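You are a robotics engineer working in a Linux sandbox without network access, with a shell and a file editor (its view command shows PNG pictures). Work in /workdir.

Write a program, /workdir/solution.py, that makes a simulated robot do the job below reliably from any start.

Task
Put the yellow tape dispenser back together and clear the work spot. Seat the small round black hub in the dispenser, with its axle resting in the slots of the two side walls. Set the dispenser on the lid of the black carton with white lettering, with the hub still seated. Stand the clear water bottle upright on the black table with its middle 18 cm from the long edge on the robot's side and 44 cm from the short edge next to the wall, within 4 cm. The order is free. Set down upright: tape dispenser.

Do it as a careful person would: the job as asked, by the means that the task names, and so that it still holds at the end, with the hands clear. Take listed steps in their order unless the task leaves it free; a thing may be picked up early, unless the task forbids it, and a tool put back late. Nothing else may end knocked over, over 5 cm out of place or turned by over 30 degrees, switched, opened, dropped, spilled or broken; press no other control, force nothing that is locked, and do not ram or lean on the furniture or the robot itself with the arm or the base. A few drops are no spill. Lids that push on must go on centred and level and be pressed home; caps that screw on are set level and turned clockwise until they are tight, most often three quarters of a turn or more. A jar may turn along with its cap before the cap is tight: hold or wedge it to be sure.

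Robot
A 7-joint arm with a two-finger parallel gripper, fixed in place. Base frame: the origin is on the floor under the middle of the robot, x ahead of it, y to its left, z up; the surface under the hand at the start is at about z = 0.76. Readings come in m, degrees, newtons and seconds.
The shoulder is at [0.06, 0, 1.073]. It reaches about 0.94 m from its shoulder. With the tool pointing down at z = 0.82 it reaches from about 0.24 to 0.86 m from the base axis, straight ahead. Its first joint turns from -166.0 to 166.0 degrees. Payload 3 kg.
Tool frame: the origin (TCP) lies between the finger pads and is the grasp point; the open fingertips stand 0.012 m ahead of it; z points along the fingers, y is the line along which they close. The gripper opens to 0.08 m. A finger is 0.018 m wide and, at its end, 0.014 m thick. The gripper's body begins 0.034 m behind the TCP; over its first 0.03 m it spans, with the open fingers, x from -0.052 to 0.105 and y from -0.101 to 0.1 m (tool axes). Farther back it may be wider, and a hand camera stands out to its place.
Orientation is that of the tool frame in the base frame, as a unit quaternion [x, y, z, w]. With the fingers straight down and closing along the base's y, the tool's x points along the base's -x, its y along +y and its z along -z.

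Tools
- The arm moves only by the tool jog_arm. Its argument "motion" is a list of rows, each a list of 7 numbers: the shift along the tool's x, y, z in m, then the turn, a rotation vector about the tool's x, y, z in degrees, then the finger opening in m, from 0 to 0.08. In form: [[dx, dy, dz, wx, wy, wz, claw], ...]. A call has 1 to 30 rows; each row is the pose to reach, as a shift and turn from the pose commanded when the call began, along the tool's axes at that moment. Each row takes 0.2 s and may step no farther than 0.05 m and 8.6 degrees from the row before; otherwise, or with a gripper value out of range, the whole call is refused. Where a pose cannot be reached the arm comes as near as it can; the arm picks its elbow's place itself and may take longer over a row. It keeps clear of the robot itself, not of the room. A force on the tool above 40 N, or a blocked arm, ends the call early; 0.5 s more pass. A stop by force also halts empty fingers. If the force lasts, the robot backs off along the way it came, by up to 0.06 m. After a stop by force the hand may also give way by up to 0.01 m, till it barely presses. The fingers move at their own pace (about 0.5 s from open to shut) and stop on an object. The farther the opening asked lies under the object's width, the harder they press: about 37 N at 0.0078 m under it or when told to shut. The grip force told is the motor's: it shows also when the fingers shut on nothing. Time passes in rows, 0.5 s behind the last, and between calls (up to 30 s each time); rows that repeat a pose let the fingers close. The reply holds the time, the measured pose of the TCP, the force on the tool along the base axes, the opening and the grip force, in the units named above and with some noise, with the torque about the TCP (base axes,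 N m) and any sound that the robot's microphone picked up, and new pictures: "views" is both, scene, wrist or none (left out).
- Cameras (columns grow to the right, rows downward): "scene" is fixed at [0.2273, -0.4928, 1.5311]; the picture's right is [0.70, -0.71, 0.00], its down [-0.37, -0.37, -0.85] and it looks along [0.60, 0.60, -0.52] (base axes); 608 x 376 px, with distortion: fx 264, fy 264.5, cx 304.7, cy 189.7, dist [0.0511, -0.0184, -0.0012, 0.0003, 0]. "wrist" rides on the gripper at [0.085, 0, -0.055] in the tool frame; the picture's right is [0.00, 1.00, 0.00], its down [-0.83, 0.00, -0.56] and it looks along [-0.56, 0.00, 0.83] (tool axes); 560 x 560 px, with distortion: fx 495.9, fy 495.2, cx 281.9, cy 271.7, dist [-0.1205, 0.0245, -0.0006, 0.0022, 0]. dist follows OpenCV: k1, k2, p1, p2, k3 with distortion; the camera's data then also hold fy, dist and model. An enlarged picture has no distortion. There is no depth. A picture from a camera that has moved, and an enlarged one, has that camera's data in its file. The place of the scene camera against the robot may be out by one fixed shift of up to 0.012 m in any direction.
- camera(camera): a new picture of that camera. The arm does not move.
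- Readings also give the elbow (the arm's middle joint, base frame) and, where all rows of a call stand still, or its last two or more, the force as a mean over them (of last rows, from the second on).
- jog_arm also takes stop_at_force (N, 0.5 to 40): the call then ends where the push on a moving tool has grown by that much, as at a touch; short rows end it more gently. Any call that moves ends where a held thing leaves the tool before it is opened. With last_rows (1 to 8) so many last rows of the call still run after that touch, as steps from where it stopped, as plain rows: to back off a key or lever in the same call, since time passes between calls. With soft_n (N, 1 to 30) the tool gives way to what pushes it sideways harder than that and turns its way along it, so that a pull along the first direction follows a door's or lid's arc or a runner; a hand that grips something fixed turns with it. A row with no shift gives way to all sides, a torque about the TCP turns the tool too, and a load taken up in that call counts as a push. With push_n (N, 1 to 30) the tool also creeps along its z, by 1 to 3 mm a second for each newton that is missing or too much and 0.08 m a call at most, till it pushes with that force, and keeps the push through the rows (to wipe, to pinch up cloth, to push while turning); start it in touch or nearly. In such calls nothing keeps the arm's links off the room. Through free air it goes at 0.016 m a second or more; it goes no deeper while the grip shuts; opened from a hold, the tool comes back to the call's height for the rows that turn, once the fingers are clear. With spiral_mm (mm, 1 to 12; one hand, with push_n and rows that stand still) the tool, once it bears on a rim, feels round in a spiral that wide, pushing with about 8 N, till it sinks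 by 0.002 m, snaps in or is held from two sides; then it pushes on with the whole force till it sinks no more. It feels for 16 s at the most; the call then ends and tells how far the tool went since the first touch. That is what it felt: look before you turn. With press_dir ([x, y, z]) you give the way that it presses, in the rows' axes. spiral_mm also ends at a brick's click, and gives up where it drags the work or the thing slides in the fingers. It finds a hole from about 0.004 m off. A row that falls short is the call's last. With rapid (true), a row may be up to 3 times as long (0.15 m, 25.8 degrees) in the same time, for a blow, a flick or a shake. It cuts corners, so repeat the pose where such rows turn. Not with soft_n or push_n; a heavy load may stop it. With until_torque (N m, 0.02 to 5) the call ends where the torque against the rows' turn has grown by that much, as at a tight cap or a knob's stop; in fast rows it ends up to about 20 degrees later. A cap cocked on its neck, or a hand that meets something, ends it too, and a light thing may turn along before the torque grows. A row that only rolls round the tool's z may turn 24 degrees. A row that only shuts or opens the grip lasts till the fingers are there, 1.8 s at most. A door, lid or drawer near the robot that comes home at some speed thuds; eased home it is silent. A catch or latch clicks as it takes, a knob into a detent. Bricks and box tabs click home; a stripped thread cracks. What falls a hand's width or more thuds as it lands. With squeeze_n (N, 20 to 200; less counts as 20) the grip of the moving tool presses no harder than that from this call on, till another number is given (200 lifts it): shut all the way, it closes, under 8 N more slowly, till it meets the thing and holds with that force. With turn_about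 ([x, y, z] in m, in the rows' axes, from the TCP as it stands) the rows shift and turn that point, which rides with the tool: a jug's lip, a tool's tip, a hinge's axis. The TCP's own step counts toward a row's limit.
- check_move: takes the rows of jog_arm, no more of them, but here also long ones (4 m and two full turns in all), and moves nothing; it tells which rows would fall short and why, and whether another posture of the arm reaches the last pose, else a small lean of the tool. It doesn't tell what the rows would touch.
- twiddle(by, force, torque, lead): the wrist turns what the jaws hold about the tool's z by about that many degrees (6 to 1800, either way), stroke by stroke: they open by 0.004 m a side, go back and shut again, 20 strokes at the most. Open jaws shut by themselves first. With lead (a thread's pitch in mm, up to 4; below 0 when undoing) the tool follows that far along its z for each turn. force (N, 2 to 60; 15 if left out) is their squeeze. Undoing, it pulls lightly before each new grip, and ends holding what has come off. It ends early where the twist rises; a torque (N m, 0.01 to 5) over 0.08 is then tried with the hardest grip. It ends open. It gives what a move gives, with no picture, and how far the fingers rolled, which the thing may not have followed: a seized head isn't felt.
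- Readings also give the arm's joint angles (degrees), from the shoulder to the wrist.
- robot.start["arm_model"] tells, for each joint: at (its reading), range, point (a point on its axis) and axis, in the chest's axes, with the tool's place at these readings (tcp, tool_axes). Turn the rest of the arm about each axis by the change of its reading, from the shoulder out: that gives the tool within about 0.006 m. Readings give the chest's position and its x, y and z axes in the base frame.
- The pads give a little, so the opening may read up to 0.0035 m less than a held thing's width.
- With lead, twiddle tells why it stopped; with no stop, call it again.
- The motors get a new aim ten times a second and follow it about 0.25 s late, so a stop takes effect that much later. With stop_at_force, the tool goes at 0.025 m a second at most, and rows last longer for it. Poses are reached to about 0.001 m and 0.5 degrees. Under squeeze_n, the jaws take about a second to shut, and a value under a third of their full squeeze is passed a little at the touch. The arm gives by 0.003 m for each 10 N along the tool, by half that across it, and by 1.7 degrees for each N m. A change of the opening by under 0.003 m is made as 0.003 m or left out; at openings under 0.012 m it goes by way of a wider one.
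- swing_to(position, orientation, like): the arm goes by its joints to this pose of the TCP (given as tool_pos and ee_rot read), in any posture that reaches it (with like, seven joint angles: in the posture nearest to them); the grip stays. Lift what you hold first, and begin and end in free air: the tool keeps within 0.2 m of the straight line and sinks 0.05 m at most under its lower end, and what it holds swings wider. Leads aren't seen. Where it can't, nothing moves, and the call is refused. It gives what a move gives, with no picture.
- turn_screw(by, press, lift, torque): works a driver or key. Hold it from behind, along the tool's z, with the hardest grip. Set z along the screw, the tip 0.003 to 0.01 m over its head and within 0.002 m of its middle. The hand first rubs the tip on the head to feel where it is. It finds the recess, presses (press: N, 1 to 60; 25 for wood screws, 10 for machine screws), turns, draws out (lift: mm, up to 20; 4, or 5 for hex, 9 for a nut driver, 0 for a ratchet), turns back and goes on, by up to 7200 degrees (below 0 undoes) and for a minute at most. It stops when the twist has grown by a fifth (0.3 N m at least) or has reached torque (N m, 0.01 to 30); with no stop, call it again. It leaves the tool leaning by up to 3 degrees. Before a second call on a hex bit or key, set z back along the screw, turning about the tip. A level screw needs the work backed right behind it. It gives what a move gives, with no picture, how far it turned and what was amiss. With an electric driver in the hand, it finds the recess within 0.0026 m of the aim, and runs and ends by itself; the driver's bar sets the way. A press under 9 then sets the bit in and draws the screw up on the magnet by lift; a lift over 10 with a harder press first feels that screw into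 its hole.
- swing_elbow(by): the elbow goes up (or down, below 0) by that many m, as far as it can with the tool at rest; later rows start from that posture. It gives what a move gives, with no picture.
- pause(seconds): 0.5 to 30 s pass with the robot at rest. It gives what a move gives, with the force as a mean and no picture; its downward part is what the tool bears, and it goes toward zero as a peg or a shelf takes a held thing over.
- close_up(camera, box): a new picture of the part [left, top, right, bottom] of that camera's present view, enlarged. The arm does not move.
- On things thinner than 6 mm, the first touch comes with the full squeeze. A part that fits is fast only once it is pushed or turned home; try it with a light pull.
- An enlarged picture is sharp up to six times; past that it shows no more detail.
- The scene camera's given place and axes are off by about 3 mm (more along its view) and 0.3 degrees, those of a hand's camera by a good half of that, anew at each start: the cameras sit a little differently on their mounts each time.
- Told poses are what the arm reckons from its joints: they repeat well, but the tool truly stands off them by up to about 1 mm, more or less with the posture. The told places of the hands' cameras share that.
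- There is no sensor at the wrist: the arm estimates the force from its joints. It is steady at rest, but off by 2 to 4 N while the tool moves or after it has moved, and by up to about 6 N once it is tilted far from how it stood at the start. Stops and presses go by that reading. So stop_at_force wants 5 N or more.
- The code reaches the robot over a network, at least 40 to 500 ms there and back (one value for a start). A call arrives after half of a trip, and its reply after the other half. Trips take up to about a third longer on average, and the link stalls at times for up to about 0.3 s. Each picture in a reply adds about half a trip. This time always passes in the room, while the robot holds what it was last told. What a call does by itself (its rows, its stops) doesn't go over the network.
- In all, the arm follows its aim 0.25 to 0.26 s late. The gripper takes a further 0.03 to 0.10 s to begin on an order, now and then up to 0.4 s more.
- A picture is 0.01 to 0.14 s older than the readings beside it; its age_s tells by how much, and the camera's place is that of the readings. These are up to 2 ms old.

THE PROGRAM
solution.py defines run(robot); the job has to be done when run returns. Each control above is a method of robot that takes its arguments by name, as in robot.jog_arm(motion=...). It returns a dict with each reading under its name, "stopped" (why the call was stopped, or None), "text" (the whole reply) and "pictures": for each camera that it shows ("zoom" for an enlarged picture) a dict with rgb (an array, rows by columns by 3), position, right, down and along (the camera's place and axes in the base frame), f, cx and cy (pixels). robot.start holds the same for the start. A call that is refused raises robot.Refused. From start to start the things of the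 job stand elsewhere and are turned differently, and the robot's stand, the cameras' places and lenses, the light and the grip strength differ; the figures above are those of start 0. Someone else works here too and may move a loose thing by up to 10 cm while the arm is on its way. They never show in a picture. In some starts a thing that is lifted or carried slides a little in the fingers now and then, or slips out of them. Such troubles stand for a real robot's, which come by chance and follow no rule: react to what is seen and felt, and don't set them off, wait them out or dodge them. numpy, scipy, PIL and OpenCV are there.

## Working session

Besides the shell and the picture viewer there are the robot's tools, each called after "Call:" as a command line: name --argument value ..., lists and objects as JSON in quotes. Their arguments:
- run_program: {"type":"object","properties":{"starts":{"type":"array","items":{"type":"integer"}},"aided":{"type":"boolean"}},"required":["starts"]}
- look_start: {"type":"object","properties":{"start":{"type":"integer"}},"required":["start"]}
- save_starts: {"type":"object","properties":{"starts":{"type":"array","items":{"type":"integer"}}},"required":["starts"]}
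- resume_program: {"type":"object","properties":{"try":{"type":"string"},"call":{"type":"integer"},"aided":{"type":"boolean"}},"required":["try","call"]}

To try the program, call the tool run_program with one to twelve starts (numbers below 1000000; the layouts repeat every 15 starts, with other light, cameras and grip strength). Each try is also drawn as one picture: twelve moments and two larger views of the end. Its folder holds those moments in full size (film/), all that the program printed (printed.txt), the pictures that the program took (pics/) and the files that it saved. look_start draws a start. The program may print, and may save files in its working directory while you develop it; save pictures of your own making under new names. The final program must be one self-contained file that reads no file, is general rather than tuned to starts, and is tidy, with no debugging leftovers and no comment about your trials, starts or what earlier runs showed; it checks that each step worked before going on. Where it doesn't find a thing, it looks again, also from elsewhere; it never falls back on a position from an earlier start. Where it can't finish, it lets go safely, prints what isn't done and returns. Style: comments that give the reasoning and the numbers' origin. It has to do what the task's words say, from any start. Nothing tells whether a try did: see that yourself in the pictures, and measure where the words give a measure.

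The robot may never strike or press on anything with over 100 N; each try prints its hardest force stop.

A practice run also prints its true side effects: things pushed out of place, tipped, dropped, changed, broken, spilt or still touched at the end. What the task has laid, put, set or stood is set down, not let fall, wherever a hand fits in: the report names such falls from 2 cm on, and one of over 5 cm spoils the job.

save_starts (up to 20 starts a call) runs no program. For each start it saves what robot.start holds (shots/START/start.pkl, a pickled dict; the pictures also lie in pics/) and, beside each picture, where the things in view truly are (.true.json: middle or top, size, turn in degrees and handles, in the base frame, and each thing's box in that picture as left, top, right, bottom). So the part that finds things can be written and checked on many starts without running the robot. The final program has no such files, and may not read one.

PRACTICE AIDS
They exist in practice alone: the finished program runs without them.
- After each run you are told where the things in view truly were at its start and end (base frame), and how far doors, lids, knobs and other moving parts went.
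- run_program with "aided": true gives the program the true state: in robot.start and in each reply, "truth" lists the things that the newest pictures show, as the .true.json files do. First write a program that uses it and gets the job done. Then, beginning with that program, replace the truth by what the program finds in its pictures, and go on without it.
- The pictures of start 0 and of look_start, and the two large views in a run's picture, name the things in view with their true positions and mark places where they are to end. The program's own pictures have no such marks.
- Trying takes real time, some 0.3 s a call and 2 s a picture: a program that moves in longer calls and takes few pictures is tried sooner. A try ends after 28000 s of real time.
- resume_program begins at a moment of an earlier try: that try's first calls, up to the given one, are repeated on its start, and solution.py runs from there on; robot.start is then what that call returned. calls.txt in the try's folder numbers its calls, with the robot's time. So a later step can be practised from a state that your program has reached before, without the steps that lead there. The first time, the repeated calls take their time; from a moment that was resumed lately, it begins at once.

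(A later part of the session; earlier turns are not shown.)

Call:
run_program --starts '[45,46,47,48,49,50,51,52]' --aided true

```text
start 45: the program ran to its end; ended at 229 s after 142 calls; force stops 0; side effects: none; picture: runs/022_start45/film.png
truly, at the start (base frame, m): tape hub middle [0.565, -0.065, 0.781], turned 120.0 degrees; tape dispenser middle [0.795, -0.095, 0.811], turned 171.0 degrees; carton top top [0.719, 0.548, 1.034], turned 90.0 degrees; water bottle middle [0.722, 0.361, 0.878], turned 38.0 degrees; black work table top [0.61, -0.187, 0.76], turned 90.0 degrees
truly, at the end (base frame, m): tape hub middle [0.733, 0.57, 1.107], turned 45.0 degrees; tape dispenser middle [0.709, 0.547, 1.085], turned -45.0 degrees; water bottle middle [0.402, 0.205, 0.878], turned 53.0 degrees; black work table top [0.61, -0.187, 0.76], turned 90.0 degrees; bottle cap middle [0.402, 0.205, 0.991], turned 53.0 degrees; bucket lid middle [0.406, 0.453, 1.038], turned 90.0 degrees
truly, parts that move: carton lid turns from 0 (shut) to 115 (open) degrees: -0 at the start, -0 to -0 on the way, -0 at the end

start 46: the program ran to its end; ended at 294 s after 210 calls; force stops 0; side effects: none; picture: runs/022_start46/film.png
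truly, at the start (base frame, m): tape hub middle [0.565, -0.115, 0.781], turned 120.0 degrees; dispenser hub seat top [0.876, 0.103, 0.796], turned -83.0 degrees; tape dispenser middle [0.843, 0.099, 0.811], turned -83.0 degrees; carton top top [0.719, 0.498, 1.034], turned 90.0 degrees; water bottle middle [0.722, 0.311, 0.878], turned 38.0 degrees; black work table top [0.61, -0.237, 0.76], turned 90.0 degrees; bucket lid middle [0.406, 0.403, 1.038], turned 90.0 degrees; red bucket middle [0.406, 0.403, 0.888], turned 90.0 degrees
truly, at the end (base frame, m): tape hub middle [0.567, -0.117, 0.781], turned 120.0 degrees; dispenser hub seat top [0.586, -0.358, 0.796], turned -124.0 degrees; tape dispenser middle [0.559, -0.339, 0.811], turned -124.0 degrees; carton top top [0.719, 0.498, 1.034], turned 90.0 degrees; water bottle middle [0.722, 0.311, 0.878], turned 38.0 degrees; black work table top [0.61, -0.237, 0.76], turned 90.0 degrees; torn wrapper middle [0.671, 0.013, 0.76], its own corners [[0.691, -0.023, 0.76], [0.679, 0.054, 0.76], [0.651, 0.05, 0.761], [0.663, -0.027, 0.76]], 100% lying open; birthday candle pack middle [0.617, 0.108, 0.769], turned 90.0 degrees; fondant heart middle [0.874, -0.222, 0.761], turned -175.0 degrees
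truly, parts that move: carton lid turns from 0 (shut) to 115 (open) degrees: -0 at the start, -0 to -0 on the way, -0 at the end
Setback: the hub does not go down into the slots
Setback: no clear way leads to the pose
Setback: no clear way leads to the pose
Setback: no clear way leads to the pose
Setback: no clear way leads to the pose
Setback: no clear way leads to the pose
Setback: no clear way leads to the pose
Setback: no clear way leads to the pose
Setback: no clear way leads to the pose
Setback: no clear way leads to the pose
Setback: no clear way leads to the pose
Not done: the dispenser does not stand on the lid with its hub seated.
Setback: no clear way leads to the pose
Setback: no clear way leads to the pose
Setback: no clear way leads to the pose
Setback: no clear way leads to the pose
Setback: no clear way leads to the pose
Setback: no clear way leads to the pose
Setback: no clear way leads to the pose
Setback: no clear way leads to the pose
Not done: the bottle does not stand at its place.

start 47: the program ran to its end; ended at 447 s after 296 calls; force stops 0; side effects: none; picture: runs/022_start47/film.png
truly, at the start (base frame, m): tape hub middle [0.565, -0.165, 0.781], turned 120.0 degrees; dispenser hub seat top [0.952, -0.016, 0.796], turned -7.0 degrees; tape dispenser middle [0.948, -0.049, 0.811], turned -7.0 degrees; carton top top [0.719, 0.448, 1.034], turned 90.0 degrees; water bottle middle [0.722, 0.261, 0.878], turned 38.0 degrees; black work table top [0.61, -0.287, 0.76], turned 90.0 degrees; bucket lid middle [0.406, 0.353, 1.038], turned 90.0 degrees; red bucket middle [0.406, 0.353, 0.888], turned 90.0 degrees; bottle cap middle [0.722, 0.261, 0.991], turned 38.0 degrees; berry filling pail lid middle [0.603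, 0.452, 0.936], turned 82.0 degrees; carton lid middle [0.719, 0.446, 1.033], turned to -0.0 degrees (shut 0.0, open 115.0)
truly, at the end (base frame, m): tape hub middle [0.754, 0.444, 1.107], turned 1.0 degrees; dispenser hub seat top [0.753, 0.445, 1.07], turned -90.0 degrees; tape dispenser middle [0.72, 0.445, 1.085], turned -90.0 degrees; carton top top [0.719, 0.448, 1.034], turned 90.0 degrees; water bottle middle [0.403, 0.104, 0.878], turned 52.0 degrees; black work table top [0.61, -0.287, 0.76], turned 90.0 degrees; bottle cap middle [0.403, 0.104, 0.991], turned 52.0 degrees; bucket lid middle [0.406, 0.353, 1.038], turned 90.0 degrees; red bucket middle [0.406, 0.353, 0.888], turned 90.0 degrees
truly, parts that move: carton lid turns from 0 (shut) to 115 (open) degrees: -0 at the start, -0 to -0 on the way, -0 at the end
Setback: what was held has slipped out of the fingers
Setback: the dispenser is not recognised
Setback: the dispenser is not recognised
Setback: what was held has slipped out of the fingers

start 48: the program ran to its end; ended at 401 s after 220 calls; force stops 0; side effects: none; picture: runs/022_start48/film.png
truly, at the start (base frame, m): tape hub middle [0.354, -0.445, 0.781], turned 75.0 degrees; tape dispenser middle [0.648, -0.637, 0.811], turned -58.0 degrees; carton top top [0.896, -0.121, 1.034], turned 45.0 degrees; water bottle middle [0.765, -0.255, 0.878], turned -7.0 degrees; black work table top [0.299, -0.564, 0.76], turned 45.0 degrees; bucket lid middle [0.607, 0.033, 1.038], turned 45.0 degrees; bottle cap middle [0.765, -0.255, 0.991], turned -7.0 degrees
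truly, at the end (base frame, m): tape hub middle [0.923, -0.111, 1.107], turned 0.0 degrees; tape dispenser middle [0.889, -0.112, 1.085], turned -89.0 degrees; water bottle middle [0.427, -0.137, 0.878], turned -7.0 degrees; black work table top [0.299, -0.564, 0.76], turned 45.0 degrees; bottle cap middle [0.427, -0.137, 0.991], turned -7.0 degrees; bucket lid middle [0.607, 0.033, 1.038], turned 45.0 degrees
truly, parts that move: carton lid turns from 0 (shut) to 115 (open) degrees: -0 at the start, -0 to -0 on the way, -0 at the end
Setback: what was held has slipped out of the fingers

start 49: the program ran to its end; ended at 277 s after 169 calls; force stops 0; side effects: none; picture: runs/022_start49/film.png
truly, at the start (base frame, m): tape hub middle [0.615, -0.065, 0.781], turned 120.0 degrees; dispenser hub seat top [0.921, -0.083, 0.796], turned -114.0 degrees; tape dispenser middle [0.891, -0.069, 0.811], turned -114.0 degrees; carton top top [0.769, 0.548, 1.034], turned 90.0 degrees; water bottle middle [0.772, 0.361, 0.878], turned 38.0 degrees; black work table top [0.66, -0.187, 0.76], turned 90.0 degrees
truly, at the end (base frame, m): tape hub middle [0.793, 0.489, 1.107], turned 0.0 degrees; dispenser hub seat top [0.793, 0.49, 1.07], turned -90.0 degrees; tape dispenser middle [0.76, 0.49, 1.085], turned -90.0 degrees; water bottle middle [0.451, 0.197, 0.878], turned 38.0 degrees; black work table top [0.66, -0.187, 0.76], turned 90.0 degrees; bottle cap middle [0.451, 0.197, 0.991], turned 38.0 degrees; bucket lid middle [0.456, 0.453, 1.038], turned 90.0 degrees
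truly, parts that move: carton lid turns from 0 (shut) to 115 (open) degrees: -0 at the start, -0 to -0 on the way, -0 at the end

start 50: the program ran to its end; ended at 350 s after 220 calls; force stops 0; side effects: none; picture: runs/022_start50/film.png
truly, at the start (base frame, m): tape hub middle [0.565, -0.015, 0.781], turned 120.0 degrees; dispenser hub seat top [0.885, 0.056, 0.796], turned -16.0 degrees; tape dispenser middle [0.876, 0.024, 0.811], turned -16.0 degrees; carton top top [0.719, 0.598, 1.034], turned 90.0 degrees; water bottle middle [0.722, 0.411, 0.878], turned 38.0 degrees; black work table top [0.61, -0.137, 0.76], turned 90.0 degrees
truly, at the end (base frame, m): tape hub middle [0.743, 0.541, 1.107], turned 0.0 degrees; dispenser hub seat top [0.743, 0.54, 1.07], turned -90.0 degrees; tape dispenser middle [0.71, 0.54, 1.085], turned -90.0 degrees; water bottle middle [0.403, 0.248, 0.878], turned 53.0 degrees; black work table top [0.61, -0.137, 0.76], turned 90.0 degrees; bottle cap middle [0.403, 0.248, 0.991], turned 53.0 degrees; bucket lid middle [0.406, 0.503, 1.038], turned 90.0 degrees
truly, parts that move: carton lid turns from 0 (shut) to 115 (open) degrees: -0 at the start, -0 to -0 on the way, -0 at the end

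start 51: the program ran to its end; ended at 314 s after 175 calls; force stops 0; side effects: none; picture: runs/022_start51/film.png
truly, at the start (base frame, m): tape hub middle [0.565, -0.165, 0.781], turned 120.0 degrees; dispenser hub seat top [0.873, 0.102, 0.796], turned -180.0 degrees; tape dispenser middle [0.873, 0.135, 0.811], turned -180.0 degrees; carton top top [0.719, 0.448, 1.034], turned 90.0 degrees; water bottle middle [0.722, 0.261, 0.878], turned 38.0 degrees; black work table top [0.61, -0.287, 0.76], turned 90.0 degrees
truly, at the end (base frame, m): tape hub middle [0.754, 0.446, 1.107], turned 0.0 degrees; dispenser hub seat top [0.753, 0.445, 1.07], turned -90.0 degrees; tape dispenser middle [0.72, 0.445, 1.085], turned -90.0 degrees; carton top top [0.719, 0.448, 1.034], turned 90.0 degrees; water bottle middle [0.4, 0.1, 0.878], turned 53.0 degrees; black work table top [0.61, -0.287, 0.76], turned 90.0 degrees; bottle cap middle [0.4, 0.1, 0.991], turned 53.0 degrees; bucket lid middle [0.406, 0.353, 1.038], turned 90.0 degrees
truly, parts that move: carton lid turns from 0 (shut) to 115 (open) degrees: -0 at the start, -0 to -0 on the way, -0 at the end

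start 52: the program ran to its end; ended at 324 s after 192 calls; force stops 0; side effects: tape dispenser was let fall 3 cm into its place; picture: runs/022_start52/film.png
truly, at the start (base frame, m): tape hub middle [0.615, -0.015, 0.781], turned 120.0 degrees; dispenser hub seat top [0.897, 0.226, 0.796], turned -5.0 degrees; tape dispenser middle [0.894, 0.193, 0.811], turned -5.0 degrees; carton top top [0.769, 0.598, 1.034], turned 90.0 degrees; water bottle middle [0.772, 0.411, 0.878], turned 38.0 degrees; black work table top [0.66, -0.137, 0.76], turned 90.0 degrees; bucket lid middle [0.456, 0.503, 1.038], turned 90.0 degrees; red bucket middle [0.456, 0.503, 0.888], turned 90.0 degrees
truly, at the end (base frame, m): tape hub middle [0.776, 0.545, 1.107], turned -13.0 degrees; dispenser hub seat top [0.775, 0.546, 1.07], turned -103.0 degrees; tape dispenser middle [0.742, 0.553, 1.085], turned -103.0 degrees; water bottle middle [0.452, 0.253, 0.878], turned 39.0 degrees; black work table top [0.66, -0.137, 0.76], turned 90.0 degrees; bottle cap middle [0.452, 0.253, 0.991], turned 39.0 degrees; bucket lid middle [0.456, 0.503, 1.038], turned 90.0 degrees
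truly, parts that move: carton lid turns from 0 (shut) to 115 (open) degrees: -0 at the start, -0 to -0 on the way, -0 at the end
Setback: what was held has slipped out of the fingers
Setback: the dispenser is no longer where it was
Setback: what was held has slipped out of the fingers
```

```bash
cd /workdir && cut -c1-220 runs/022_start46/log.txt | head -90
```

```text
[   0.0 #0] > survey
[  30.3 #20]   find_lid [ 718.7  497.5 1034.3] az-0.0 zt0.0@143 | true [0.719, 0.498, 1.034] 90.0 None  shares[0.74, 0.3, 0.37, 0.86, 0.85, 0.86]
[  30.3 #20]   survey None  
[  30.3 #20] > calibrate
[  36.4 #22]   find_hub [ 564.5 -114.6  781.1] az-0.7 zt13.3@30 | true [0.565, -0.115, 0.781] 120.0 13  shares[0.95, 0.93, 0.94]
[  50.3 #30]   calibrate None   shares[0.96, 0.98, 0.95, 0.96, 0.95, 0.96]
[  57.5 #33]   find_dispenser [840.8  98.7 759.6] az-173.3 zt0.0@-90 | true [0.843, 0.099, 0.811] -83.0 0  shares[0.56, 0.91, 0.39, 0.67, 0.1]
[  61.9 #35]   find_hub [ 563.9 -114.8  781.1] az0.1 zt13.3@31 | true [0.565, -0.115, 0.781] 120.0 13  shares[0.95, 0.95, 0.96]
[  61.9 #35] > bring_to_work_spot
[  71.0 #40]   refit Dispenser [841.6  99.1 759.5] az-173.3 zt0.0@-128 shares[0.93]
[  73.0 #42]   refit Dispenser [837.9  98.4 759.8] az-173.3 zt0.0@-150 shares[0.98]
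[  84.2 #51]   feel False  | q[   8   59    0   63    0   58 -180] gap 0.08 F[-0.8 -0.8  1.4] z 0.8233
[  84.2 #51]   approach [840.8  98.8 759.8] az-173.3 zt0.0@-150  
[  87.3 #53]   clasp None  | q[   7   59    0   63    0   58 -180] gap 0.0632 F[0.1 2.8 0.2] z 0.8233
[ 100.0 #58]    stopped: stopped in row 14: the force on the tool changed by as much as was asked; the commanded pose now lies on the r [0.0, 0.6, -4.0] 0.0632
[ 101.1 #59]   feel True  | q[ -21   29  -13  120   11   33 -188] gap 0.0632 F[ 0.7 -0.2 -5.4] z 0.8235
[ 105.3 #62]   bring_to_work_spot None  
[ 112.2 #65]   find_dispenser [ 556.4 -335.8  759.9] az146.1 zt0.0@105 | true [0.558, -0.337, 0.811] -124.0 0  shares[0.96, 0.68, 0.97, 0.67, 0.13]
[ 114.7 #67]   find_hub [ 563.8 -114.5  781.1] az0.1 zt13.4@30 | true [0.565, -0.115, 0.781] 120.0 13  shares[0.95, 0.95, 0.95]
[ 114.7 #67] > seat_hub
[ 135.2 #83]   feel False  | q[-13  26  -2 135 128  32  20] gap 0.0792 F[-0.2  1.   0.9] z 0.7855 shares[0.94, 0.96]
[ 135.2 #83]   approach [ 564.1 -114.6  781.5] az0.2 zt12.6@30  
[ 138.3 #85]   clasp None  | q[-14  26  -2 135 127  32  20] gap 0.0737 F[-0.2  0.6  1. ] z 0.7856
[ 149.2 #90]   hub_in_hand [-0.7  1.   6.1] az90.0 zt121.7@-0   shares[0.96, 0.97, 0.97]
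[ 149.2 #90]   refit Dispenser [ 557.3 -337.   759.8] az146.0 zt0.0@16 shares[0.92]
[ 152.0 #92]   hub_in_hand [-0.8  1.   6.2] az89.9 zt121.7@-0   shares[0.98, 0.98, 0.98]
[ 152.0 #92]   refit Dispenser [ 557.9 -336.1  759.8] az146.0 zt0.0@12 shares[0.99]
[ 152.0 #92]   aim_at_slots [ 583.6 -359.4  837.4] az-124.0 zt148.3@56 | true [0.558, -0.337, 0.811] -124.0 0  shares[0.94]
[ 162.8 #100]    stopped: stopped in row 16: the force on the tool changed by as much as was asked; the commanded pose now lies on the r [0.1, -0.2, 1.1] 0.0737
[ 165.0 #102]    stopped: stopped in row 2: the force on the tool changed by as much as was asked; the commanded pose now lies on the ro [-0.4, 0.7, 0.9] 0.0737
[ 166.2 #103]   feel True  | q[ -51   35   11  104   33   51 -121] gap 0.0737 F[-3.   1.6  1.2] z 0.8528
[ 172.6 #109]    stopped: stopped in row 5: the force on the tool changed by as much as was asked; the commanded pose now lies on the ro [1.7, -1.1, 2.0] 0.0737
[ 175.0 #111]    stopped: stopped in row 3: the force on the tool changed by as much as was asked; the commanded pose now lies on the ro [2.8, -0.1, 2.8] 0.0737
[ 176.2 #112]   feel True  | q[ -52   35   12  104   33   51 -121] gap 0.0737 F[ 3.5 -2.6  3.3] z 0.8537
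[ 185.0 #121]    stopped: stopped in row 3: the force on the tool changed by as much as was asked; the commanded pose now lies on the ro [0.6, -0.6, 1.5] 0.0737
[ 187.3 #123]    stopped: stopped in row 3: the force on the tool changed by as much as was asked; the commanded pose now lies on the ro [0.2, 0.1, 1.6] 0.0737
[ 188.4 #124]   feel True  | q[ -51   35   12  103   32   51 -121] gap 0.0737 F[0.8 0.1 1.2] z 0.8562
[ 196.5 #132]    stopped: stopped in row 5: the force on the tool changed by as much as was asked; the commanded pose now lies on the ro [0.0, 2.6, 1.6] 0.0737
[ 198.9 #134]    stopped: stopped in row 3: the force on the tool changed by as much as was asked; the commanded pose now lies on the ro [-0.4, 3.2, 2.3] 0.0737
[ 200.0 #135]   feel True  | q[ -51   35   11  103   32   52 -120] gap 0.0737 F[-0.5  3.1  2.1] z 0.8565
[ 206.9 #141]    stopped: stopped in row 8: the force on the tool changed by as much as was asked; the commanded pose now lies on the ro [-2.9, 2.4, 3.6] 0.0737
[ 209.1 #143]    stopped: stopped in row 2: the force on the tool changed by as much as was asked; the commanded pose now lies on the ro [-3.5, 1.9, 3.3] 0.0737
[ 210.2 #144]   feel True  | q[ -51   36   12  103   33   50 -121] gap 0.0737 F[-3.5  1.9  3.5] z 0.8464
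[ 215.4 #148]   hub_in_hand [-1.   0.9  6.1] az90.0 zt122.7@-0   shares[0.96, 0.96, 0.96]
[ 215.4 #148]   refit Dispenser [ 557.2 -338.2  759.8] az145.4 zt0.0@-5 shares[0.91]
[ 218.2 #150]   hub_in_hand [-1.   0.7  6. ] az90.1 zt122.7@0   shares[0.98, 0.98, 0.98]
[ 218.2 #150]   refit Dispenser [ 557.7 -337.4  759.7] az145.3 zt0.0@-7 shares[0.99]
[ 218.2 #150]   aim_at_slots [ 582.9 -360.9  837.1] az-124.5 zt147.3@56 | true [0.558, -0.338, 0.811] -125.0 0  shares[0.93]
[ 229.3 #158]    stopped: stopped in row 17: the force on the tool changed by as much as was asked; the commanded pose now lies on the r [0.7, -1.2, 2.1] 0.0737
[ 231.6 #160]    stopped: stopped in row 3: the force on the tool changed by as much as was asked; the commanded pose now lies on the ro [-0.6, -0.1, 2.1] 0.0737
[ 232.7 #161]   feel True  | q[ -52   36   12  104   34   51 -121] gap 0.0737 F[-0.3 -0.3  1.3] z 0.8522
[ 241.7 #170]    stopped: stopped in row 4: the force on the tool changed by as much as was asked; the commanded pose now lies on the ro [0.8, -1.6, 1.3] 0.0737
[ 244.1 #172]    stopped: stopped in row 3: the force on the tool changed by as much as was asked; the commanded pose now lies on the ro [1.3, -1.8, 0.7] 0.0737
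[ 245.2 #173]   feel True  | q[ -52   35   12  104   34   51 -121] gap 0.0737 F[ 0.7 -1.1 -0.1] z 0.8559
[ 254.3 #182]    stopped: stopped in row 5: the force on the tool changed by as much as was asked; the commanded pose now lies on the ro [2.7, 1.9, 0.8] 0.0737
[ 256.6 #184]    stopped: stopped in row 3: the force on the tool changed by as much as was asked; the commanded pose now lies on the ro [2.5, 2.2, 0.5] 0.0737
[ 257.7 #185]   feel True  | q[ -52   35   12  105   34   51 -122] gap 0.0737 F[3.7 1.6 1.2] z 0.8564
[ 266.9 #194]    stopped: stopped in row 5: the force on the tool changed by as much as was asked; the commanded pose now lies on the ro [0.7, -1.3, 1.7] 0.0737
[ 269.3 #196]    stopped: stopped in row 4: the force on the tool changed by as much as was asked; the commanded pose now lies on the ro [0.5, -0.3, 2.0] 0.0737
[ 270.4 #197]   feel True  | q[ -52   35   12  104   34   51 -121] gap 0.0737 F[0.  0.1 1. ] z 0.8559
[ 272.9 #199] !! SETBACK the hub does not go down into the slots
[ 272.9 #199] > recover
[ 284.8 #203]    stopped: stopped in row 13: the force on the tool changed by as much as was asked; the commanded pose now lies on the r [-0.1, 0.7, 3.0] 0.0737
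[ 285.9 #204]   feel True  | q[ -61   46   29  142  -38  -33 -208] gap 0.0737 F[-0.3  2.5  6.1] z 0.7857
[ 290.2 #207]   recover None  
[ 290.2 #207] !! SETBACK no clear way leads to the pose
[ 290.2 #207] > recover
[ 293.7 #210]   recover None  
[ 293.7 #210] !! SETBACK no clear way leads to the pose
[ 293.7 #210] > recover
[ 293.7 #210]   recover None  
[ 293.7 #210] !! SETBACK no clear way leads to the pose
[ 293.7 #210] > recover
[ 293.7 #210]   recover None  
[ 293.7 #210] !! SETBACK no clear way leads to the pose
[ 293.7 #210] > recover
[ 293.7 #210]   recover None  
[ 293.7 #210] !! SETBACK no clear way leads to the pose
[ 293.7 #210] > recover
[ 293.7 #210]   recover None  
[ 293.7 #210] !! SETBACK no clear way leads to the pose
[ 293.7 #210] > recover
[ 293.7 #210]   recover None  
[ 293.7 #210] !! SETBACK no clear way leads to the pose
[ 293.7 #210] > recover
[ 293.7 #210]   recover None  
[ 293.7 #210] !! SETBACK no clear way leads to the pose
[ 293.7 #210] > recover
[ 293.7 #210]   recover None  
[ 293.7 #210] !! SETBACK no clear way leads to the pose
```

```bash
cd /workdir && cut -c1-220 runs/022_start47/log.txt; 
```

```text
[   0.0 #0] > survey
[  28.3 #20]   find_lid [ 720.2  446.5 1036.3] az-0.0 zt0.0@139 | true [0.719, 0.448, 1.034] 90.0 None  shares[0.77, 0.28, 0.38, 0.66, 0.7, 0.67]
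[  28.3 #20]   survey None  
[  28.3 #20] > calibrate
[  35.4 #23]   find_hub [ 567.1 -164.9  781.1] az-1.4 zt13.4@29 | true [0.565, -0.165, 0.781] 120.0 13  shares[0.95, 0.96, 0.95]
[  48.9 #31]   calibrate None   shares[0.95, 0.69, 0.96, 0.96, 0.97, 0.97]
[  55.9 #34]   find_dispenser [948.2 -51.  760.1] az-96.2 zt0.0@83 | true [0.948, -0.049, 0.811] -7.0 0  shares[0.95, 0.95, 0.26, 0.48, 0.21]
[  58.8 #36]   find_hub [ 565.1 -165.   781.1] az-0.6 zt13.1@29 | true [0.565, -0.165, 0.781] 120.0 13  shares[0.97, 0.97, 0.97]
[  58.8 #36] > bring_to_work_spot
[  66.1 #41]   refit Dispenser [948.8 -50.8 760.1] az-96.3 zt0.0@87 shares[0.93]
[  68.2 #43]   refit Dispenser [948.3 -51.8 760.1] az-96.2 zt0.0@100 shares[0.98]
[  79.0 #52]   feel False  | q[-2 70 -3 52 -2 34 96] gap 0.045 F[-0.4  0.7  0.2] z 0.8277
[  79.0 #52]   approach [948.3 -51.  760.1] az-96.2 zt0.0@100  
[  84.0 #55]   clasp None  | q[-1 61 -3 67 -2 28 96] gap 0.0164 F[-0.6  0.3  4.6] z 0.8343
[  85.5 #56]    stopped: stopped in row 3: the held thing left the tool; the commanded pose is now the measured one [-0.9, -0.3, -0.2] 0.0
[  85.5 #56] !! SETBACK what was held has slipped out of the fingers
[  85.5 #56] > recover
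[  90.0 #59]   recover None  
[  95.2 #62]   find_dispenser [964.6 -42.5 759.3] az-106.5 zt0.0@-158 | true [0.964, -0.041, 0.811] -17.0 0  shares[0.92, 0.51, 0.92, 0.25, 0.34]
[  97.9 #64]   find_hub [ 565.2 -165.3  781.2] az-1.4 zt13.2@29 | true [0.565, -0.165, 0.781] 120.0 13  shares[0.96, 0.97, 0.96]
[  97.9 #64] > bring_to_work_spot
[ 105.3 #69]   refit Dispenser [964.8 -43.  759.8] az-106.6 zt0.0@-82 shares[0.93]
[ 107.2 #71]   refit Dispenser [964.7 -42.8 760. ] az-106.5 zt0.0@-79 shares[0.99]
[ 117.2 #79]   feel False  | q[-2 74  0 47  7 28 96] gap 0.045 F[ 0.2 -0.3  0.1] z 0.8266
[ 117.2 #79]   approach [964.8 -42.5 760. ] az-106.5 zt0.0@-79  
[ 122.6 #82]   clasp None  | q[-2 62  0 68  8 19 95] gap 0.0143 F[-0.5  1.6  3.6] z 0.8316
[ 138.4 #88]    stopped: stopped in row 11: the force on the tool changed by as much as was asked; the commanded pose now lies on the r [-0.6, 0.7, -6.3] 0.0136
[ 140.7 #90]    stopped: stopped in row 3: the force on the tool changed by as much as was asked; the commanded pose now lies on the ro [-1.1, 1.3, -5.0] 0.0136
[ 141.8 #91]   feel True  | q[ -81   37   44  121  -51   30 -144] gap 0.0136 F[ 0.   0.8 -6.7] z 0.8375
[ 146.5 #94]   bring_to_work_spot None  
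[ 178.0 #117] !! SETBACK the dispenser is not recognised shares[1.0, 1.0, 1.0, 1.0, 0.87]
[ 178.0 #117] > recover
[ 178.0 #117]   recover None  
[ 229.3 #155] !! SETBACK the dispenser is not recognised shares[0.93, 0.94, 0.92, 1.0, 1.0, 0.95]
[ 229.3 #155] > recover
[ 229.3 #155]   recover None  
[ 256.2 #175]   find_dispenser [ 533.1 -370.6  760.3] az142.4 zt0.0@21 | true [0.534, -0.371, 0.811] -128.0 0  shares[1.0, 0.87, 0.96, 0.96, 0.28, 0.48]
[ 261.1 #178]   find_hub [ 565.  -165.6  781.2] az-0.7 zt13.1@30 | true [0.565, -0.165, 0.781] 120.0 13  shares[0.97, 0.97, 0.97]
[ 261.1 #178] > seat_hub
[ 282.4 #195]   feel False  | q[-18  27  -1 132 139  29  13] gap 0.08 F[-0.2 -0.2  0.8] z 0.7860 shares[0.93, 0.95]
[ 282.4 #195]   approach [ 566.4 -165.9  781.6] az-0.7 zt12.6@32  
[ 285.5 #197]   clasp None  | q[-18  27  -1 132 138  29  14] gap 0.0738 F[-0.2  0.7  0.3] z 0.7860
[ 296.6 #202]   hub_in_hand [-2.1 -0.8  5.5] az90.0 zt121.9@-0   shares[0.98, 0.98, 0.98]
[ 296.6 #202]   refit Dispenser [ 533.9 -372.2  760.1] az142.7 zt0.0@21 shares[0.92]
[ 299.2 #204]   hub_in_hand [-2.2 -0.5  5.3] az89.9 zt122.0@-0   shares[0.97, 0.97, 0.97]
[ 299.2 #204]   refit Dispenser [ 534.2 -371.8  760.1] az142.7 zt0.0@23 shares[1.0]
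[ 299.2 #204]   aim_at_slots [ 557.2 -395.8  836. ] az-127.4 zt148.0@53 | true [0.534, -0.371, 0.811] -128.0 0  shares[0.93]
[ 306.2 #207]    stopped: stopped in row 21: the force on the tool changed by as much as was asked; the commanded pose now lies on the r [0.6, 1.6, 0.1] 0.0738
[ 307.3 #208]   feel True  | q[ -55   37   11  103   33   50 -122] gap 0.0738 F[0.8 0.9 0. ] z 0.8404
[ 311.2 #211]   seat_hub None  
[ 315.3 #214]   find_dispenser [ 533.1 -371.5  760.3] az141.7 zt0.0@12 | true [0.534, -0.372, 0.811] -128.0 0  shares[0.96, 0.89, 0.17]
[ 319.5 #217]   hub_is_seated True | true [0.559, -0.393, 0.833] -38.0 90  shares[0.84, 0.91]
[ 319.5 #217] > bring_to_lid
[ 325.6 #220]   find_lid [ 720.1  445.1 1033.6] az0.2 zt0.0@106 | true [0.719, 0.448, 1.034] 90.0 None  shares[0.08, 0.37, 0.95, 0.95, 0.95, 0.95]
[ 334.0 #225]   refit Dispenser [ 534.4 -372.5  760.9] az141.8 zt0.0@23 shares[0.94]
[ 335.8 #227]   refit Dispenser [ 536.  -373.9  760.8] az141.8 zt0.0@76 shares[0.97]
[ 342.1 #231]   feel False  | q[ -37   28   -1  130    0    2 -180] gap 0.0778 F[-0.5 -0.3  0.4] z 0.8239
[ 342.1 #231]   approach [ 533.1 -371.6  760.8] az141.8 zt0.0@76  
[ 345.1 #233]   clasp None  | q[ -38   28    0  130    0    2 -180] gap 0.0635 F[0.2 2.  0.6] z 0.8239
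[ 361.4 #239]    stopped: stopped in row 12: the force on the tool changed by as much as was asked; the commanded pose now lies on the r [0.7, 2.1, -4.6] 0.0608
[ 364.0 #241]    stopped: stopped in row 5: the force on the tool changed by as much as was asked; the commanded pose now lies on the ro [-0.3, 0.6, -5.4] 0.0608
[ 365.1 #242]   feel True  | q[  15   42   36   64  -38   68 -129] gap 0.0608 F[ 1.5  0.9 -4.9] z 1.1071
[ 369.2 #245]   bring_to_lid None  
[ 372.7 #247]   find_dispenser [ 720.1  443.8 1033.3] az-179.5 zt0.0@-180 | true [0.72, 0.445, 1.085] -90.0 0  shares[0.84, 0.43, 0.25, 0.79, 0.18]
[ 375.2 #249]   hub_is_seated True | true [0.754, 0.444, 1.107] 1.0 90  shares[0.83, 0.91]
[ 377.5 #251]   find_bottle [722.6 259.3 991.9] az0.0 zt0.0@-139 | true [0.722, 0.261, 0.878] 38.0 0  shares[1.0, 0.04]
[ 377.5 #251] > stand_bottle
[ 383.2 #255]   refit Bottle [722.2 261.1 991.7] az-0.1 zt0.0@123 shares[1.0]
[ 385.2 #257]   refit Bottle [721.7 262.4 991.8] az0.0 zt0.0@-123 shares[0.98]
[ 391.5 #261]   feel False  | q[   6   35   11   85   32   65 -105] gap 0.08 F[-0.5  0.9  0.8] z 0.9901
[ 391.5 #261]   approach [721.7 262.4 991.8] az0.0 zt0.0@-123  
[ 395.9 #263]   clasp None  | q[   6   35   11   85   32   65 -105] gap 0.031 F[-0.6  0.8  0.6] z 0.9901
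[ 397.2 #264]    stopped: stopped in row 3: the held thing left the tool; the commanded pose is now the measured one [0.1, 1.4, -0.6] 0.0161
[ 397.2 #264] !! SETBACK what was held has slipped out of the fingers
[ 397.2 #264] > recover
[ 402.2 #267]   recover None  
[ 407.9 #270]   find_bottle [720.5 259.7 991.9] az0.0 zt0.0@-176 | true [0.72, 0.26, 0.878] 37.0 0  shares[1.0]
[ 407.9 #270] > stand_bottle
[ 414.7 #275]   refit Bottle [720.8 259.6 991.8] az0.0 zt0.0@115 shares[1.0]
[ 416.5 #277]   refit Bottle [721.1 259.5 991.5] az0.0 zt0.0@-112 shares[1.0]
[ 424.7 #283]   feel False  | q[ 7 30 10 94 38 53 83] gap 0.0797 F[-0.1  1.   2.1] z 0.9896
[ 424.7 #283]   approach [721.1 259.5 991.5] az0.0 zt0.0@-112  
[ 428.9 #285]   clasp None  | q[ 7 30 10 94 37 53 83] gap 0.0304 F[0.3 1.1 0.2] z 0.9892
[ 439.1 #290]    stopped: stopped in row 13: the force on the tool changed by as much as was asked; the commanded pose now lies on the r [-1.1, 0.6, 1.8] 0.0304
[ 440.1 #291]   feel True  | q[ -1 -21   4 155  41  62  53] gap 0.0304 F[-1.1  0.7  1.6] z 0.9894
[ 444.9 #294]   stand_bottle None  
[ 447.2 #296]   find_bottle [403.2 104.  991.9] az-0.0 zt0.0@-139 | true [0.403, 0.104, 0.878] 52.0 0  shares[0.9]
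[ 447.2 #296] end mount [ 1.03 -0.65 -1.15] [ 0.01  0.29 -0.06] goal [0.404 0.105 0.76 ]
```

```bash
cd /workdir && cut -c1-220 runs/022_start48/log.txt; echo; cut -c1-220 runs/022_start52/log.txt 
```

```text
[   0.0 #0] > survey
[  38.3 #23]   find_lid [ 895.8 -121.6 1035.1] az-45.2 zt0.0@97 | true [0.896, -0.121, 1.034] 45.0 None  shares[0.85, 0.86, 0.85, 0.76, 0.2, 0.17]
[  38.3 #23]   survey None  
[  38.3 #23] > calibrate
[  45.9 #26]   find_hub [ 354.5 -445.5  781.1] az0.0 zt13.2@-16 | true [0.354, -0.445, 0.781] 75.0 13  shares[0.91, 0.91, 0.91]
[  61.5 #34]   calibrate None   shares[0.98, 0.75, 0.93, 0.93, 0.93, 0.96]
[  69.1 #37]   find_dispenser [ 647.9 -635.7  760.1] az-148.2 zt0.0@-169 | true [0.648, -0.637, 0.811] -58.0 0  shares[0.95, 0.48, 0.95, 0.19, 0.94]
[  72.1 #39]   find_hub [ 354.6 -443.9  781.2] az-0.6 zt12.8@-17 | true [0.354, -0.445, 0.781] 75.0 13  shares[0.93, 0.92, 0.93]
[  72.1 #39] > bring_to_work_spot
[  80.5 #44]   refit Dispenser [ 647.5 -637.2  760.1] az-148.2 zt0.0@172 shares[0.94]
[  83.0 #46]   refit Dispenser [ 646.4 -637.6  760.1] az-148.1 zt0.0@164 shares[0.97]
[  96.0 #55]   feel False  | q[-39  69 -14  49  10  49 100] gap 0.045 F[-0.1  0.5  1.6] z 0.8298
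[  96.0 #55]   approach [ 648.3 -636.3  760.1] az-148.1 zt0.0@164  
[ 101.0 #58]   clasp None  | q[-38  64 -15  58  10  45 100] gap 0.0144 F[-2.7  1.1  4.5] z 0.8333
[ 120.2 #64]    stopped: stopped in row 14: the force on the tool changed by as much as was asked; the commanded pose now lies on the r [0.0, 1.1, -4.9] 0.0144
[ 121.5 #65]   feel True  | q[-106   34   31  114  -26   41 -161] gap 0.0144 F[-0.2  1.2 -4.3] z 0.8323
[ 127.2 #68]   bring_to_work_spot None  
[ 134.2 #71]   find_dispenser [ 184.4 -585.8  760.3] az102.1 zt0.0@172 | true [0.183, -0.588, 0.811] -168.0 0  shares[0.95, 0.7, 0.4, 0.41, 0.11]
[ 138.7 #73]   find_hub [ 354.5 -444.   781.2] az0.8 zt12.8@-17 | true [0.354, -0.445, 0.781] 75.0 13  shares[0.95, 0.93, 0.93]
[ 138.7 #73] > seat_hub
[ 161.4 #88]   feel False  | q[ -35   29  -12  133 -116   41  -32] gap 0.0796 F[-2.1  4.5  4.2] z 0.7865 shares[0.94, 0.95]
[ 161.4 #88]   approach [ 354.2 -445.6  781.8] az0.6 zt13.1@-12  
[ 165.0 #90]   clasp None  | q[ -35   30  -12  132 -116   41  -32] gap 0.0738 F[-1.7  1.5  3.7] z 0.7862
[ 174.5 #95]   hub_in_hand [-0.2 -0.2 10.1] az89.9 zt120.1@-0   shares[0.97, 0.97, 0.97]
[ 174.5 #95]   refit Dispenser [ 182.8 -587.2  760.5] az102.3 zt0.0@-148 shares[0.92]
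[ 177.8 #97]   hub_in_hand [-0.3 -0.3 10.2] az89.7 zt120.1@-0   shares[0.97, 0.96, 0.96]
[ 177.8 #97]   refit Dispenser [ 183.5 -587.9  760.5] az102.2 zt0.0@-149 shares[0.99]
[ 177.8 #97]   aim_at_slots [ 184.3 -621.   842.2] az-167.9 zt149.9@12 | true [0.183, -0.588, 0.811] -168.0 0  shares[0.94]
[ 184.7 #100]    stopped: stopped in row 17: the force on the tool changed by as much as was asked; the commanded pose now lies on the r [0.2, 0.6, 3.5] 0.0734
[ 187.4 #102]    stopped: stopped in row 3: the force on the tool changed by as much as was asked; the commanded pose now lies on the ro [0.5, 1.1, 4.1] 0.0734
[ 188.7 #103]   feel True  | q[ -95   34   11  104   32   50 -120] gap 0.0734 F[0.4 0.7 3.4] z 0.8573
[ 199.4 #112]    stopped: stopped in row 5: the force on the tool changed by as much as was asked; the commanded pose now lies on the ro [1.4, -1.0, 2.8] 0.0734
[ 202.4 #114]    stopped: stopped in row 4: the force on the tool changed by as much as was asked; the commanded pose now lies on the ro [0.2, -4.4, 2.1] 0.0734
[ 205.5 #116]    stopped: stopped in row 5: the force on the tool changed by as much as was asked; the commanded pose now lies on the ro [0.4, -2.5, 0.9] 0.0734
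[ 208.8 #118]    stopped: stopped in row 5: the force on the tool changed by as much as was asked; the commanded pose now lies on the ro [2.1, -5.3, 0.8] 0.0734
[ 210.1 #119]   feel True  | q[ -94   36   11  105   32   49 -121] gap 0.0734 F[ 1.5 -5.8  0.7] z 0.8432
[ 214.7 #122]   seat_hub None  
[ 220.4 #125]   find_dispenser [ 183.7 -584.3  760.4] az101.7 zt0.0@160 | true [0.182, -0.587, 0.811] -169.0 0  shares[0.95, 0.7, 0.95]
[ 224.6 #127]   hub_is_seated True | true [0.187, -0.619, 0.833] -78.0 90  shares[0.86, 0.94]
[ 224.6 #127] > bring_to_lid
[ 231.7 #130]   find_lid [ 894.7 -119.3 1033.2] az-44.8 zt0.0@13 | true [0.896, -0.121, 1.034] 45.0 None  shares[0.33, 0.43, 0.43, 0.9, 0.9]
[ 242.3 #135]   refit Dispenser [ 182.4 -586.   760.8] az101.6 zt0.0@59 shares[0.94]
[ 244.8 #137]   refit Dispenser [ 182.8 -587.5  760.7] az101.6 zt0.0@79 shares[1.0]
[ 257.8 #146]   feel False  | q[ -79   28    1  131   -3    2 -177] gap 0.0774 F[-0.3  1.4  1.4] z 0.8237
[ 257.8 #146]   approach [ 182.2 -584.6  760.7] az101.6 zt0.0@79  
[ 261.2 #148]   clasp None  | q[ -79   28    0  131   -3    2 -177] gap 0.0637 F[0.  1.1 2.1] z 0.8236
[ 262.9 #149]    stopped: stopped in row 3: the held thing left the tool; the commanded pose is now the measured one [0.3, 1.0, 2.0] 0.0252
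[ 262.9 #149] !! SETBACK what was held has slipped out of the fingers
[ 262.9 #149] > recover
[ 268.6 #152]   recover None  
[ 275.3 #155]   find_dispenser [ 183.  -585.4  759.7] az100.4 zt0.0@-142 | true [0.182, -0.587, 0.811] -170.0 0  shares[0.6, 0.97, 0.35, 0.18]
[ 279.4 #157]   hub_is_seated True | true [0.189, -0.621, 0.833] -80.0 90  shares[0.85, 0.96]
[ 279.4 #157] > bring_to_lid
[ 286.3 #160]   find_lid [ 894.1 -118.9 1033.7] az-44.7 zt0.0@39 | true [0.896, -0.121, 1.034] 45.0 None  shares[0.32, 0.96, 0.97, 0.97, 0.97]
[ 296.1 #165]   refit Dispenser [ 182.1 -585.6  760.2] az100.5 zt0.0@-116 shares[0.92]
[ 298.5 #167]   refit Dispenser [ 182.2 -586.3  760.2] az100.4 zt0.0@130 shares[1.0]
[ 305.8 #171]   feel False  | q[ -78   28   -1  131   -4    2 -175] gap 0.0799 F[-1.1  1.5 -0.1] z 0.8231
[ 305.8 #171]   approach [ 182.1 -585.6  760.2] az100.4 zt0.0@130  
[ 309.3 #173]   clasp None  | q[ -78   28    0  131   -4    2 -175] gap 0.0641 F[-3.   1.   3.3] z 0.8229
[ 326.8 #179]    stopped: stopped in row 11: the force on the tool changed by as much as was asked; the commanded pose now lies on the r [-1.1, 1.0, -3.8] 0.0612
[ 329.9 #181]    stopped: stopped in row 5: the force on the tool changed by as much as was asked; the commanded pose now lies on the ro [0.8, 0.1, -2.2] 0.0612
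[ 331.2 #182]   feel True  | q[ -24   49   32   50  -23   66 -181] gap 0.0612 F[ 1.4 -1.8 -3.4] z 1.1068
[ 336.1 #185]   bring_to_lid None  
[ 342.8 #188]   find_dispenser [ 887.7 -110.3 1033.4] az-179.1 zt0.0@-76 | true [0.889, -0.112, 1.085] -89.0 0  shares[0.85, 0.39, 0.16, 0.07]
[ 347.0 #190]   hub_is_seated True | true [0.923, -0.111, 1.107] 0.0 90  shares[0.84, 0.7]
[ 350.8 #192]   find_bottle [ 765.3 -254.1  991.9] az0.0 zt0.0@-9 | true [0.765, -0.255, 0.878] -7.0 0  shares[0.98, 0.13, 0.0, 0.0]
[ 350.8 #192] > stand_bottle
[ 358.4 #196]   refit Bottle [ 765.3 -254.2  991.7] az0.0 zt0.0@34 shares[1.0]
[ 361.0 #198]   refit Bottle [ 764.9 -254.3  991.5] az0.0 zt0.0@-67 shares[1.0]
[ 373.9 #207]   feel False  | q[-32  41   7  74  33  67  79] gap 0.0799 F[ 1.1 -1.5  2.4] z 0.9895
[ 373.9 #207]   approach [ 764.9 -254.3  991.5] az0.0 zt0.0@-67  
[ 378.8 #209]   clasp None  | q[-32  41   7  74  33  67  79] gap 0.031 F[ 1.2 -1.5  2.4] z 0.9894
[ 390.1 #214]    stopped: stopped in row 13: the force on the tool changed by as much as was asked; the commanded pose now lies on the r [0.1, -1.4, 1.6] 0.031
[ 391.4 #215]   feel True  | q[-39 -17   6 152  45  58  57] gap 0.031 F[ 0.1 -1.4  1.3] z 0.9890
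[ 396.6 #218]   stand_bottle None  
[ 400.6 #220]   find_bottle [ 427.2 -135.7  992. ] az-0.0 zt0.0@106 | true [0.427, -0.137, 0.878] -7.0 0  shares[1.0]
[ 400.6 #220] end mount [ 0.17 -1.81 -0.9 ] [-0.33  0.32 -0.42] goal [ 0.42802526 -0.13867365  0.76      ]

[   0.0 #0] > survey
[  30.7 #20]   find_lid [ 766.3  595.  1038. ] az0.0 zt0.0@141 | true [0.769, 0.598, 1.034] 90.0 None  shares[0.95, 0.14, 0.13, 0.13, 0.11, 0.15]
[  30.7 #20]   survey None  
[  30.7 #20] > calibrate
[  35.2 #22]   find_hub [616.3 -15.2 781.3] az-0.6 zt12.4@32 | true [0.615, -0.015, 0.781] 120.0 13  shares[0.91, 0.91, 0.91]
[  49.5 #30]   calibrate None   shares[0.84, 0.99, 0.95, 0.96, 0.96, 0.96]
[  56.8 #33]   find_dispenser [894.9 191.9 760.2] az-95.5 zt0.0@-133 | true [0.894, 0.193, 0.811] -5.0 0  shares[0.94, 0.94, 0.25, 0.44, 0.13]
[  60.8 #35]   find_hub [615.7 -14.9 781.1] az-1.4 zt13.0@30 | true [0.615, -0.015, 0.781] 120.0 13  shares[0.95, 0.95, 0.95]
[  60.8 #35] > bring_to_work_spot
[  68.5 #40]   refit Dispenser [894.8 191.5 760. ] az-95.4 zt0.0@-178 shares[0.94]
[  70.8 #42]   refit Dispenser [894.6 191.2 759.9] az-95.4 zt0.0@177 shares[0.98]
[  82.4 #51]   feel False  | q[ 13  66  -2  53  12  49 101] gap 0.045 F[ 0.  -0.5  1.3] z 0.8305
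[  82.4 #51]   approach [894.7 191.9 759.9] az-95.4 zt0.0@177  
[  86.7 #54]   clasp None  | q[ 14  64  -2  56  11  48 101] gap 0.0144 F[-1.  -2.1  1.9] z 0.8334
[ 104.4 #60]    stopped: stopped in row 13: the force on the tool changed by as much as was asked; the commanded pose now lies on the r [-3.8, -0.8, -3.9] 0.0142
[ 105.5 #61]   feel True  | q[ -46   30   24  123  -31   22 -156] gap 0.0142 F[-3.6 -1.6 -6. ] z 0.8325
[ 110.5 #64]   bring_to_work_spot None  
[ 117.0 #67]   find_dispenser [ 617.9 -227.9  760.6] az158.0 zt0.0@177 | true [0.618, -0.228, 0.811] -112.0 0  shares[0.96, 0.96, 0.67, 0.65, 0.11]
[ 121.1 #69]   find_hub [615.6 -15.1 781.1] az0.1 zt13.0@30 | true [0.615, -0.015, 0.781] 120.0 13  shares[0.95, 0.95, 0.96]
[ 121.1 #69] > seat_hub
[ 138.2 #81]    stopped: stopped in row 14: the force on the tool changed by as much as was asked; the commanded pose now lies on the r [-0.5, -1.8, -0.2] 0.08 shares[0.95, 0.95]
[ 139.4 #82]   feel True  | q[  25   33  -18  128 -106   37  -35] gap 0.08 F[-0.3 -1.9  0. ] z 0.7853
[ 139.4 #82]   approach [615.2 -15.  781. ] az0.1 zt12.9@31  
[ 142.6 #84]   clasp None  | q[  25   33  -18  128 -106   37  -36] gap 0.0736 F[-1.1 -1.7  0. ] z 0.7853
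[ 151.2 #89]   hub_in_hand [-0.8 -0.3  6.3] az89.7 zt121.7@-0   shares[0.98, 0.98, 0.98]
[ 151.2 #89]   refit Dispenser [ 617.8 -229.1  760.2] az158.1 zt0.0@167 shares[0.93]
[ 154.1 #91]   hub_in_hand [-1.1 -0.2  6.3] az89.7 zt121.8@-0   shares[0.96, 0.96, 0.96]
[ 154.1 #91]   refit Dispenser [ 617.6 -228.6  760.1] az158.0 zt0.0@175 shares[1.0]
[ 154.1 #91]   aim_at_slots [ 647.  -245.1  837.3] az-112.2 zt148.2@68 | true [0.618, -0.228, 0.811] -112.0 0  shares[0.95]
[ 160.5 #94]    stopped: stopped in row 17: the force on the tool changed by as much as was asked; the commanded pose now lies on the r [0.0, -0.5, 0.6] 0.0736
[ 163.8 #96]    stopped: stopped in row 7: the force on the tool changed by as much as was asked; the commanded pose now lies on the ro [0.5, 0.9, 1.3] 0.0736
[ 165.0 #97]   feel True  | q[ -38   37   10  103   34   50 -122] gap 0.0736 F[3.4 1.4 1.2] z 0.8407
[ 169.2 #100]   seat_hub None  
[ 174.6 #103]   find_dispenser [ 617.8 -229.5  760.5] az157.2 zt0.0@-168 | true [0.618, -0.229, 0.811] -113.0 0  shares[0.94, 0.94, 0.61, 0.69]
[ 178.5 #105]   hub_is_seated True | true [0.648, -0.243, 0.833] -22.0 90  shares[0.85, 0.95]
[ 178.5 #105] > bring_to_lid
[ 185.1 #108]   find_lid [ 767.8  595.6 1036.3] az-0.0 zt0.0@138 | true [0.769, 0.598, 1.034] 90.0 None  shares[0.96, 0.96, 0.96, 0.1, 0.11, 0.11]
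[ 194.9 #113]   refit Dispenser [ 617.9 -229.4  760.8] az157.2 zt0.0@-146 shares[0.98]
[ 196.9 #115]   refit Dispenser [ 623.2 -231.4  760.7] az157.2 zt0.0@-172 shares[1.0]
[ 205.6 #121]   feel False  | q[ -22   29   -1  132   -5  -10 -175] gap 0.0776 F[-1.4 -1.4  1.1] z 0.8269
[ 205.6 #121]   approach [ 617.9 -229.2  760.7] az157.2 zt0.0@-172  
[ 208.8 #123]   clasp None  | q[ -22   29   -2  132   -4  -10 -175] gap 0.063 F[-3.4 -3.3  2.4] z 0.8269
[ 221.4 #127]    stopped: stopped in row 1: the held thing left the tool; the commanded pose is now the measured one [-0.7, -1.4, 0.7] 0.0
[ 221.4 #127] !! SETBACK what was held has slipped out of the fingers
[ 221.4 #127] > recover
[ 226.2 #130]   recover None  
[ 230.3 #132]   find_dispenser [923.2 838.3 760. ] az-3.3 zt0.0@-31 | true [0.748, 0.54, 1.085] -93.0 0  shares[0.68, 0.53, 0.52, 0.53, 0.67]
[ 233.2 #134] !! SETBACK the dispenser is no longer where it was shares[0.01]
[ 233.2 #134] > recover
[ 233.2 #134]   recover None  
[ 237.0 #136]   find_dispenser [ 740.7  552.7 1035.4] az167.0 zt0.0@-109 | true [0.742, 0.553, 1.085] -103.0 0  shares[0.98, 0.36, 0.97, 0.46, 0.35]
[ 240.0 #138]   hub_is_seated True | true [0.776, 0.545, 1.107] -13.0 90  shares[0.77, 0.93]
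[ 242.9 #140]   find_bottle [773.3 410.4 992.1] az-0.0 zt0.0@152 | true [0.772, 0.411, 0.878] 38.0 0  shares[0.98, 0.04, 0.0, 0.0]
[ 242.9 #140] > stand_bottle
[ 249.9 #144]   refit Bottle [772.2 411.7 991.8] az-0.0 zt0.0@116 shares[1.0]
[ 251.9 #146]   refit Bottle [772.  412.1 992.1] az-0.0 zt0.0@-89 shares[0.94]
[ 263.5 #155]   feel False  | q[ 17  52  12  59  26  58 -78] gap 0.08 F[ 1.  -0.5  1.5] z 0.9901
[ 263.5 #155]   approach [772.  412.1 992.1] az-0.0 zt0.0@-89  
[ 268.5 #157]   clasp None  | q[ 17  52  12  60  26  57 -78] gap 0.0304 F[1.  0.7 1.4] z 0.9897
[ 270.9 #159]    stopped: stopped in row 1: the held thing left the tool; the commanded pose is now the measured one [1.8, -0.1, -0.2] 0.0
[ 270.9 #159] !! SETBACK what was held has slipped out of the fingers
[ 270.9 #159] > recover
[ 276.0 #162]   recover None  
[ 278.3 #164]   find_bottle [773.4 410.7 991.8] az-0.0 zt0.0@52 | true [0.772, 0.41, 0.878] 39.0 0  shares[1.0, 0.12]
[ 278.3 #164] > stand_bottle
[ 283.8 #168]   refit Bottle [772.7 412.1 991.6] az-0.1 zt0.0@45 shares[1.0]
[ 285.8 #170]   refit Bottle [772.6 412.5 991.8] az-0.1 zt0.0@-63 shares[0.88]
[ 297.5 #179]   feel False  | q[ 18  51  12  60  27  57 -79] gap 0.08 F[0.9 0.3 0.5] z 0.9899
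[ 297.5 #179]   approach [772.6 412.5 991.8] az-0.1 zt0.0@-63  
[ 302.6 #181]   clasp None  | q[ 18  51  12  60  27  57 -79] gap 0.0304 F[ 0.6  0.2 -0.5] z 0.9901
[ 313.8 #186]    stopped: stopped in row 12: the force on the tool changed by as much as was asked; the commanded pose now lies on the r [1.6, 0.4, 1.8] 0.0304
[ 314.9 #187]   feel True  | q[   8  -11   18  147   58   42 -108] gap 0.0304 F[1.7 0.4 1.3] z 0.9897
[ 320.1 #190]   stand_bottle None  
[ 323.4 #192]   find_bottle [452.6 252.9 992.1] az0.0 zt0.0@135 | true [0.452, 0.253, 0.878] 39.0 0  shares[1.0]
[ 323.4 #192] end mount [-0.81  0.07  1.33] [-0.04  0.07  0.08] goal [0.452 0.255 0.76 ]
```

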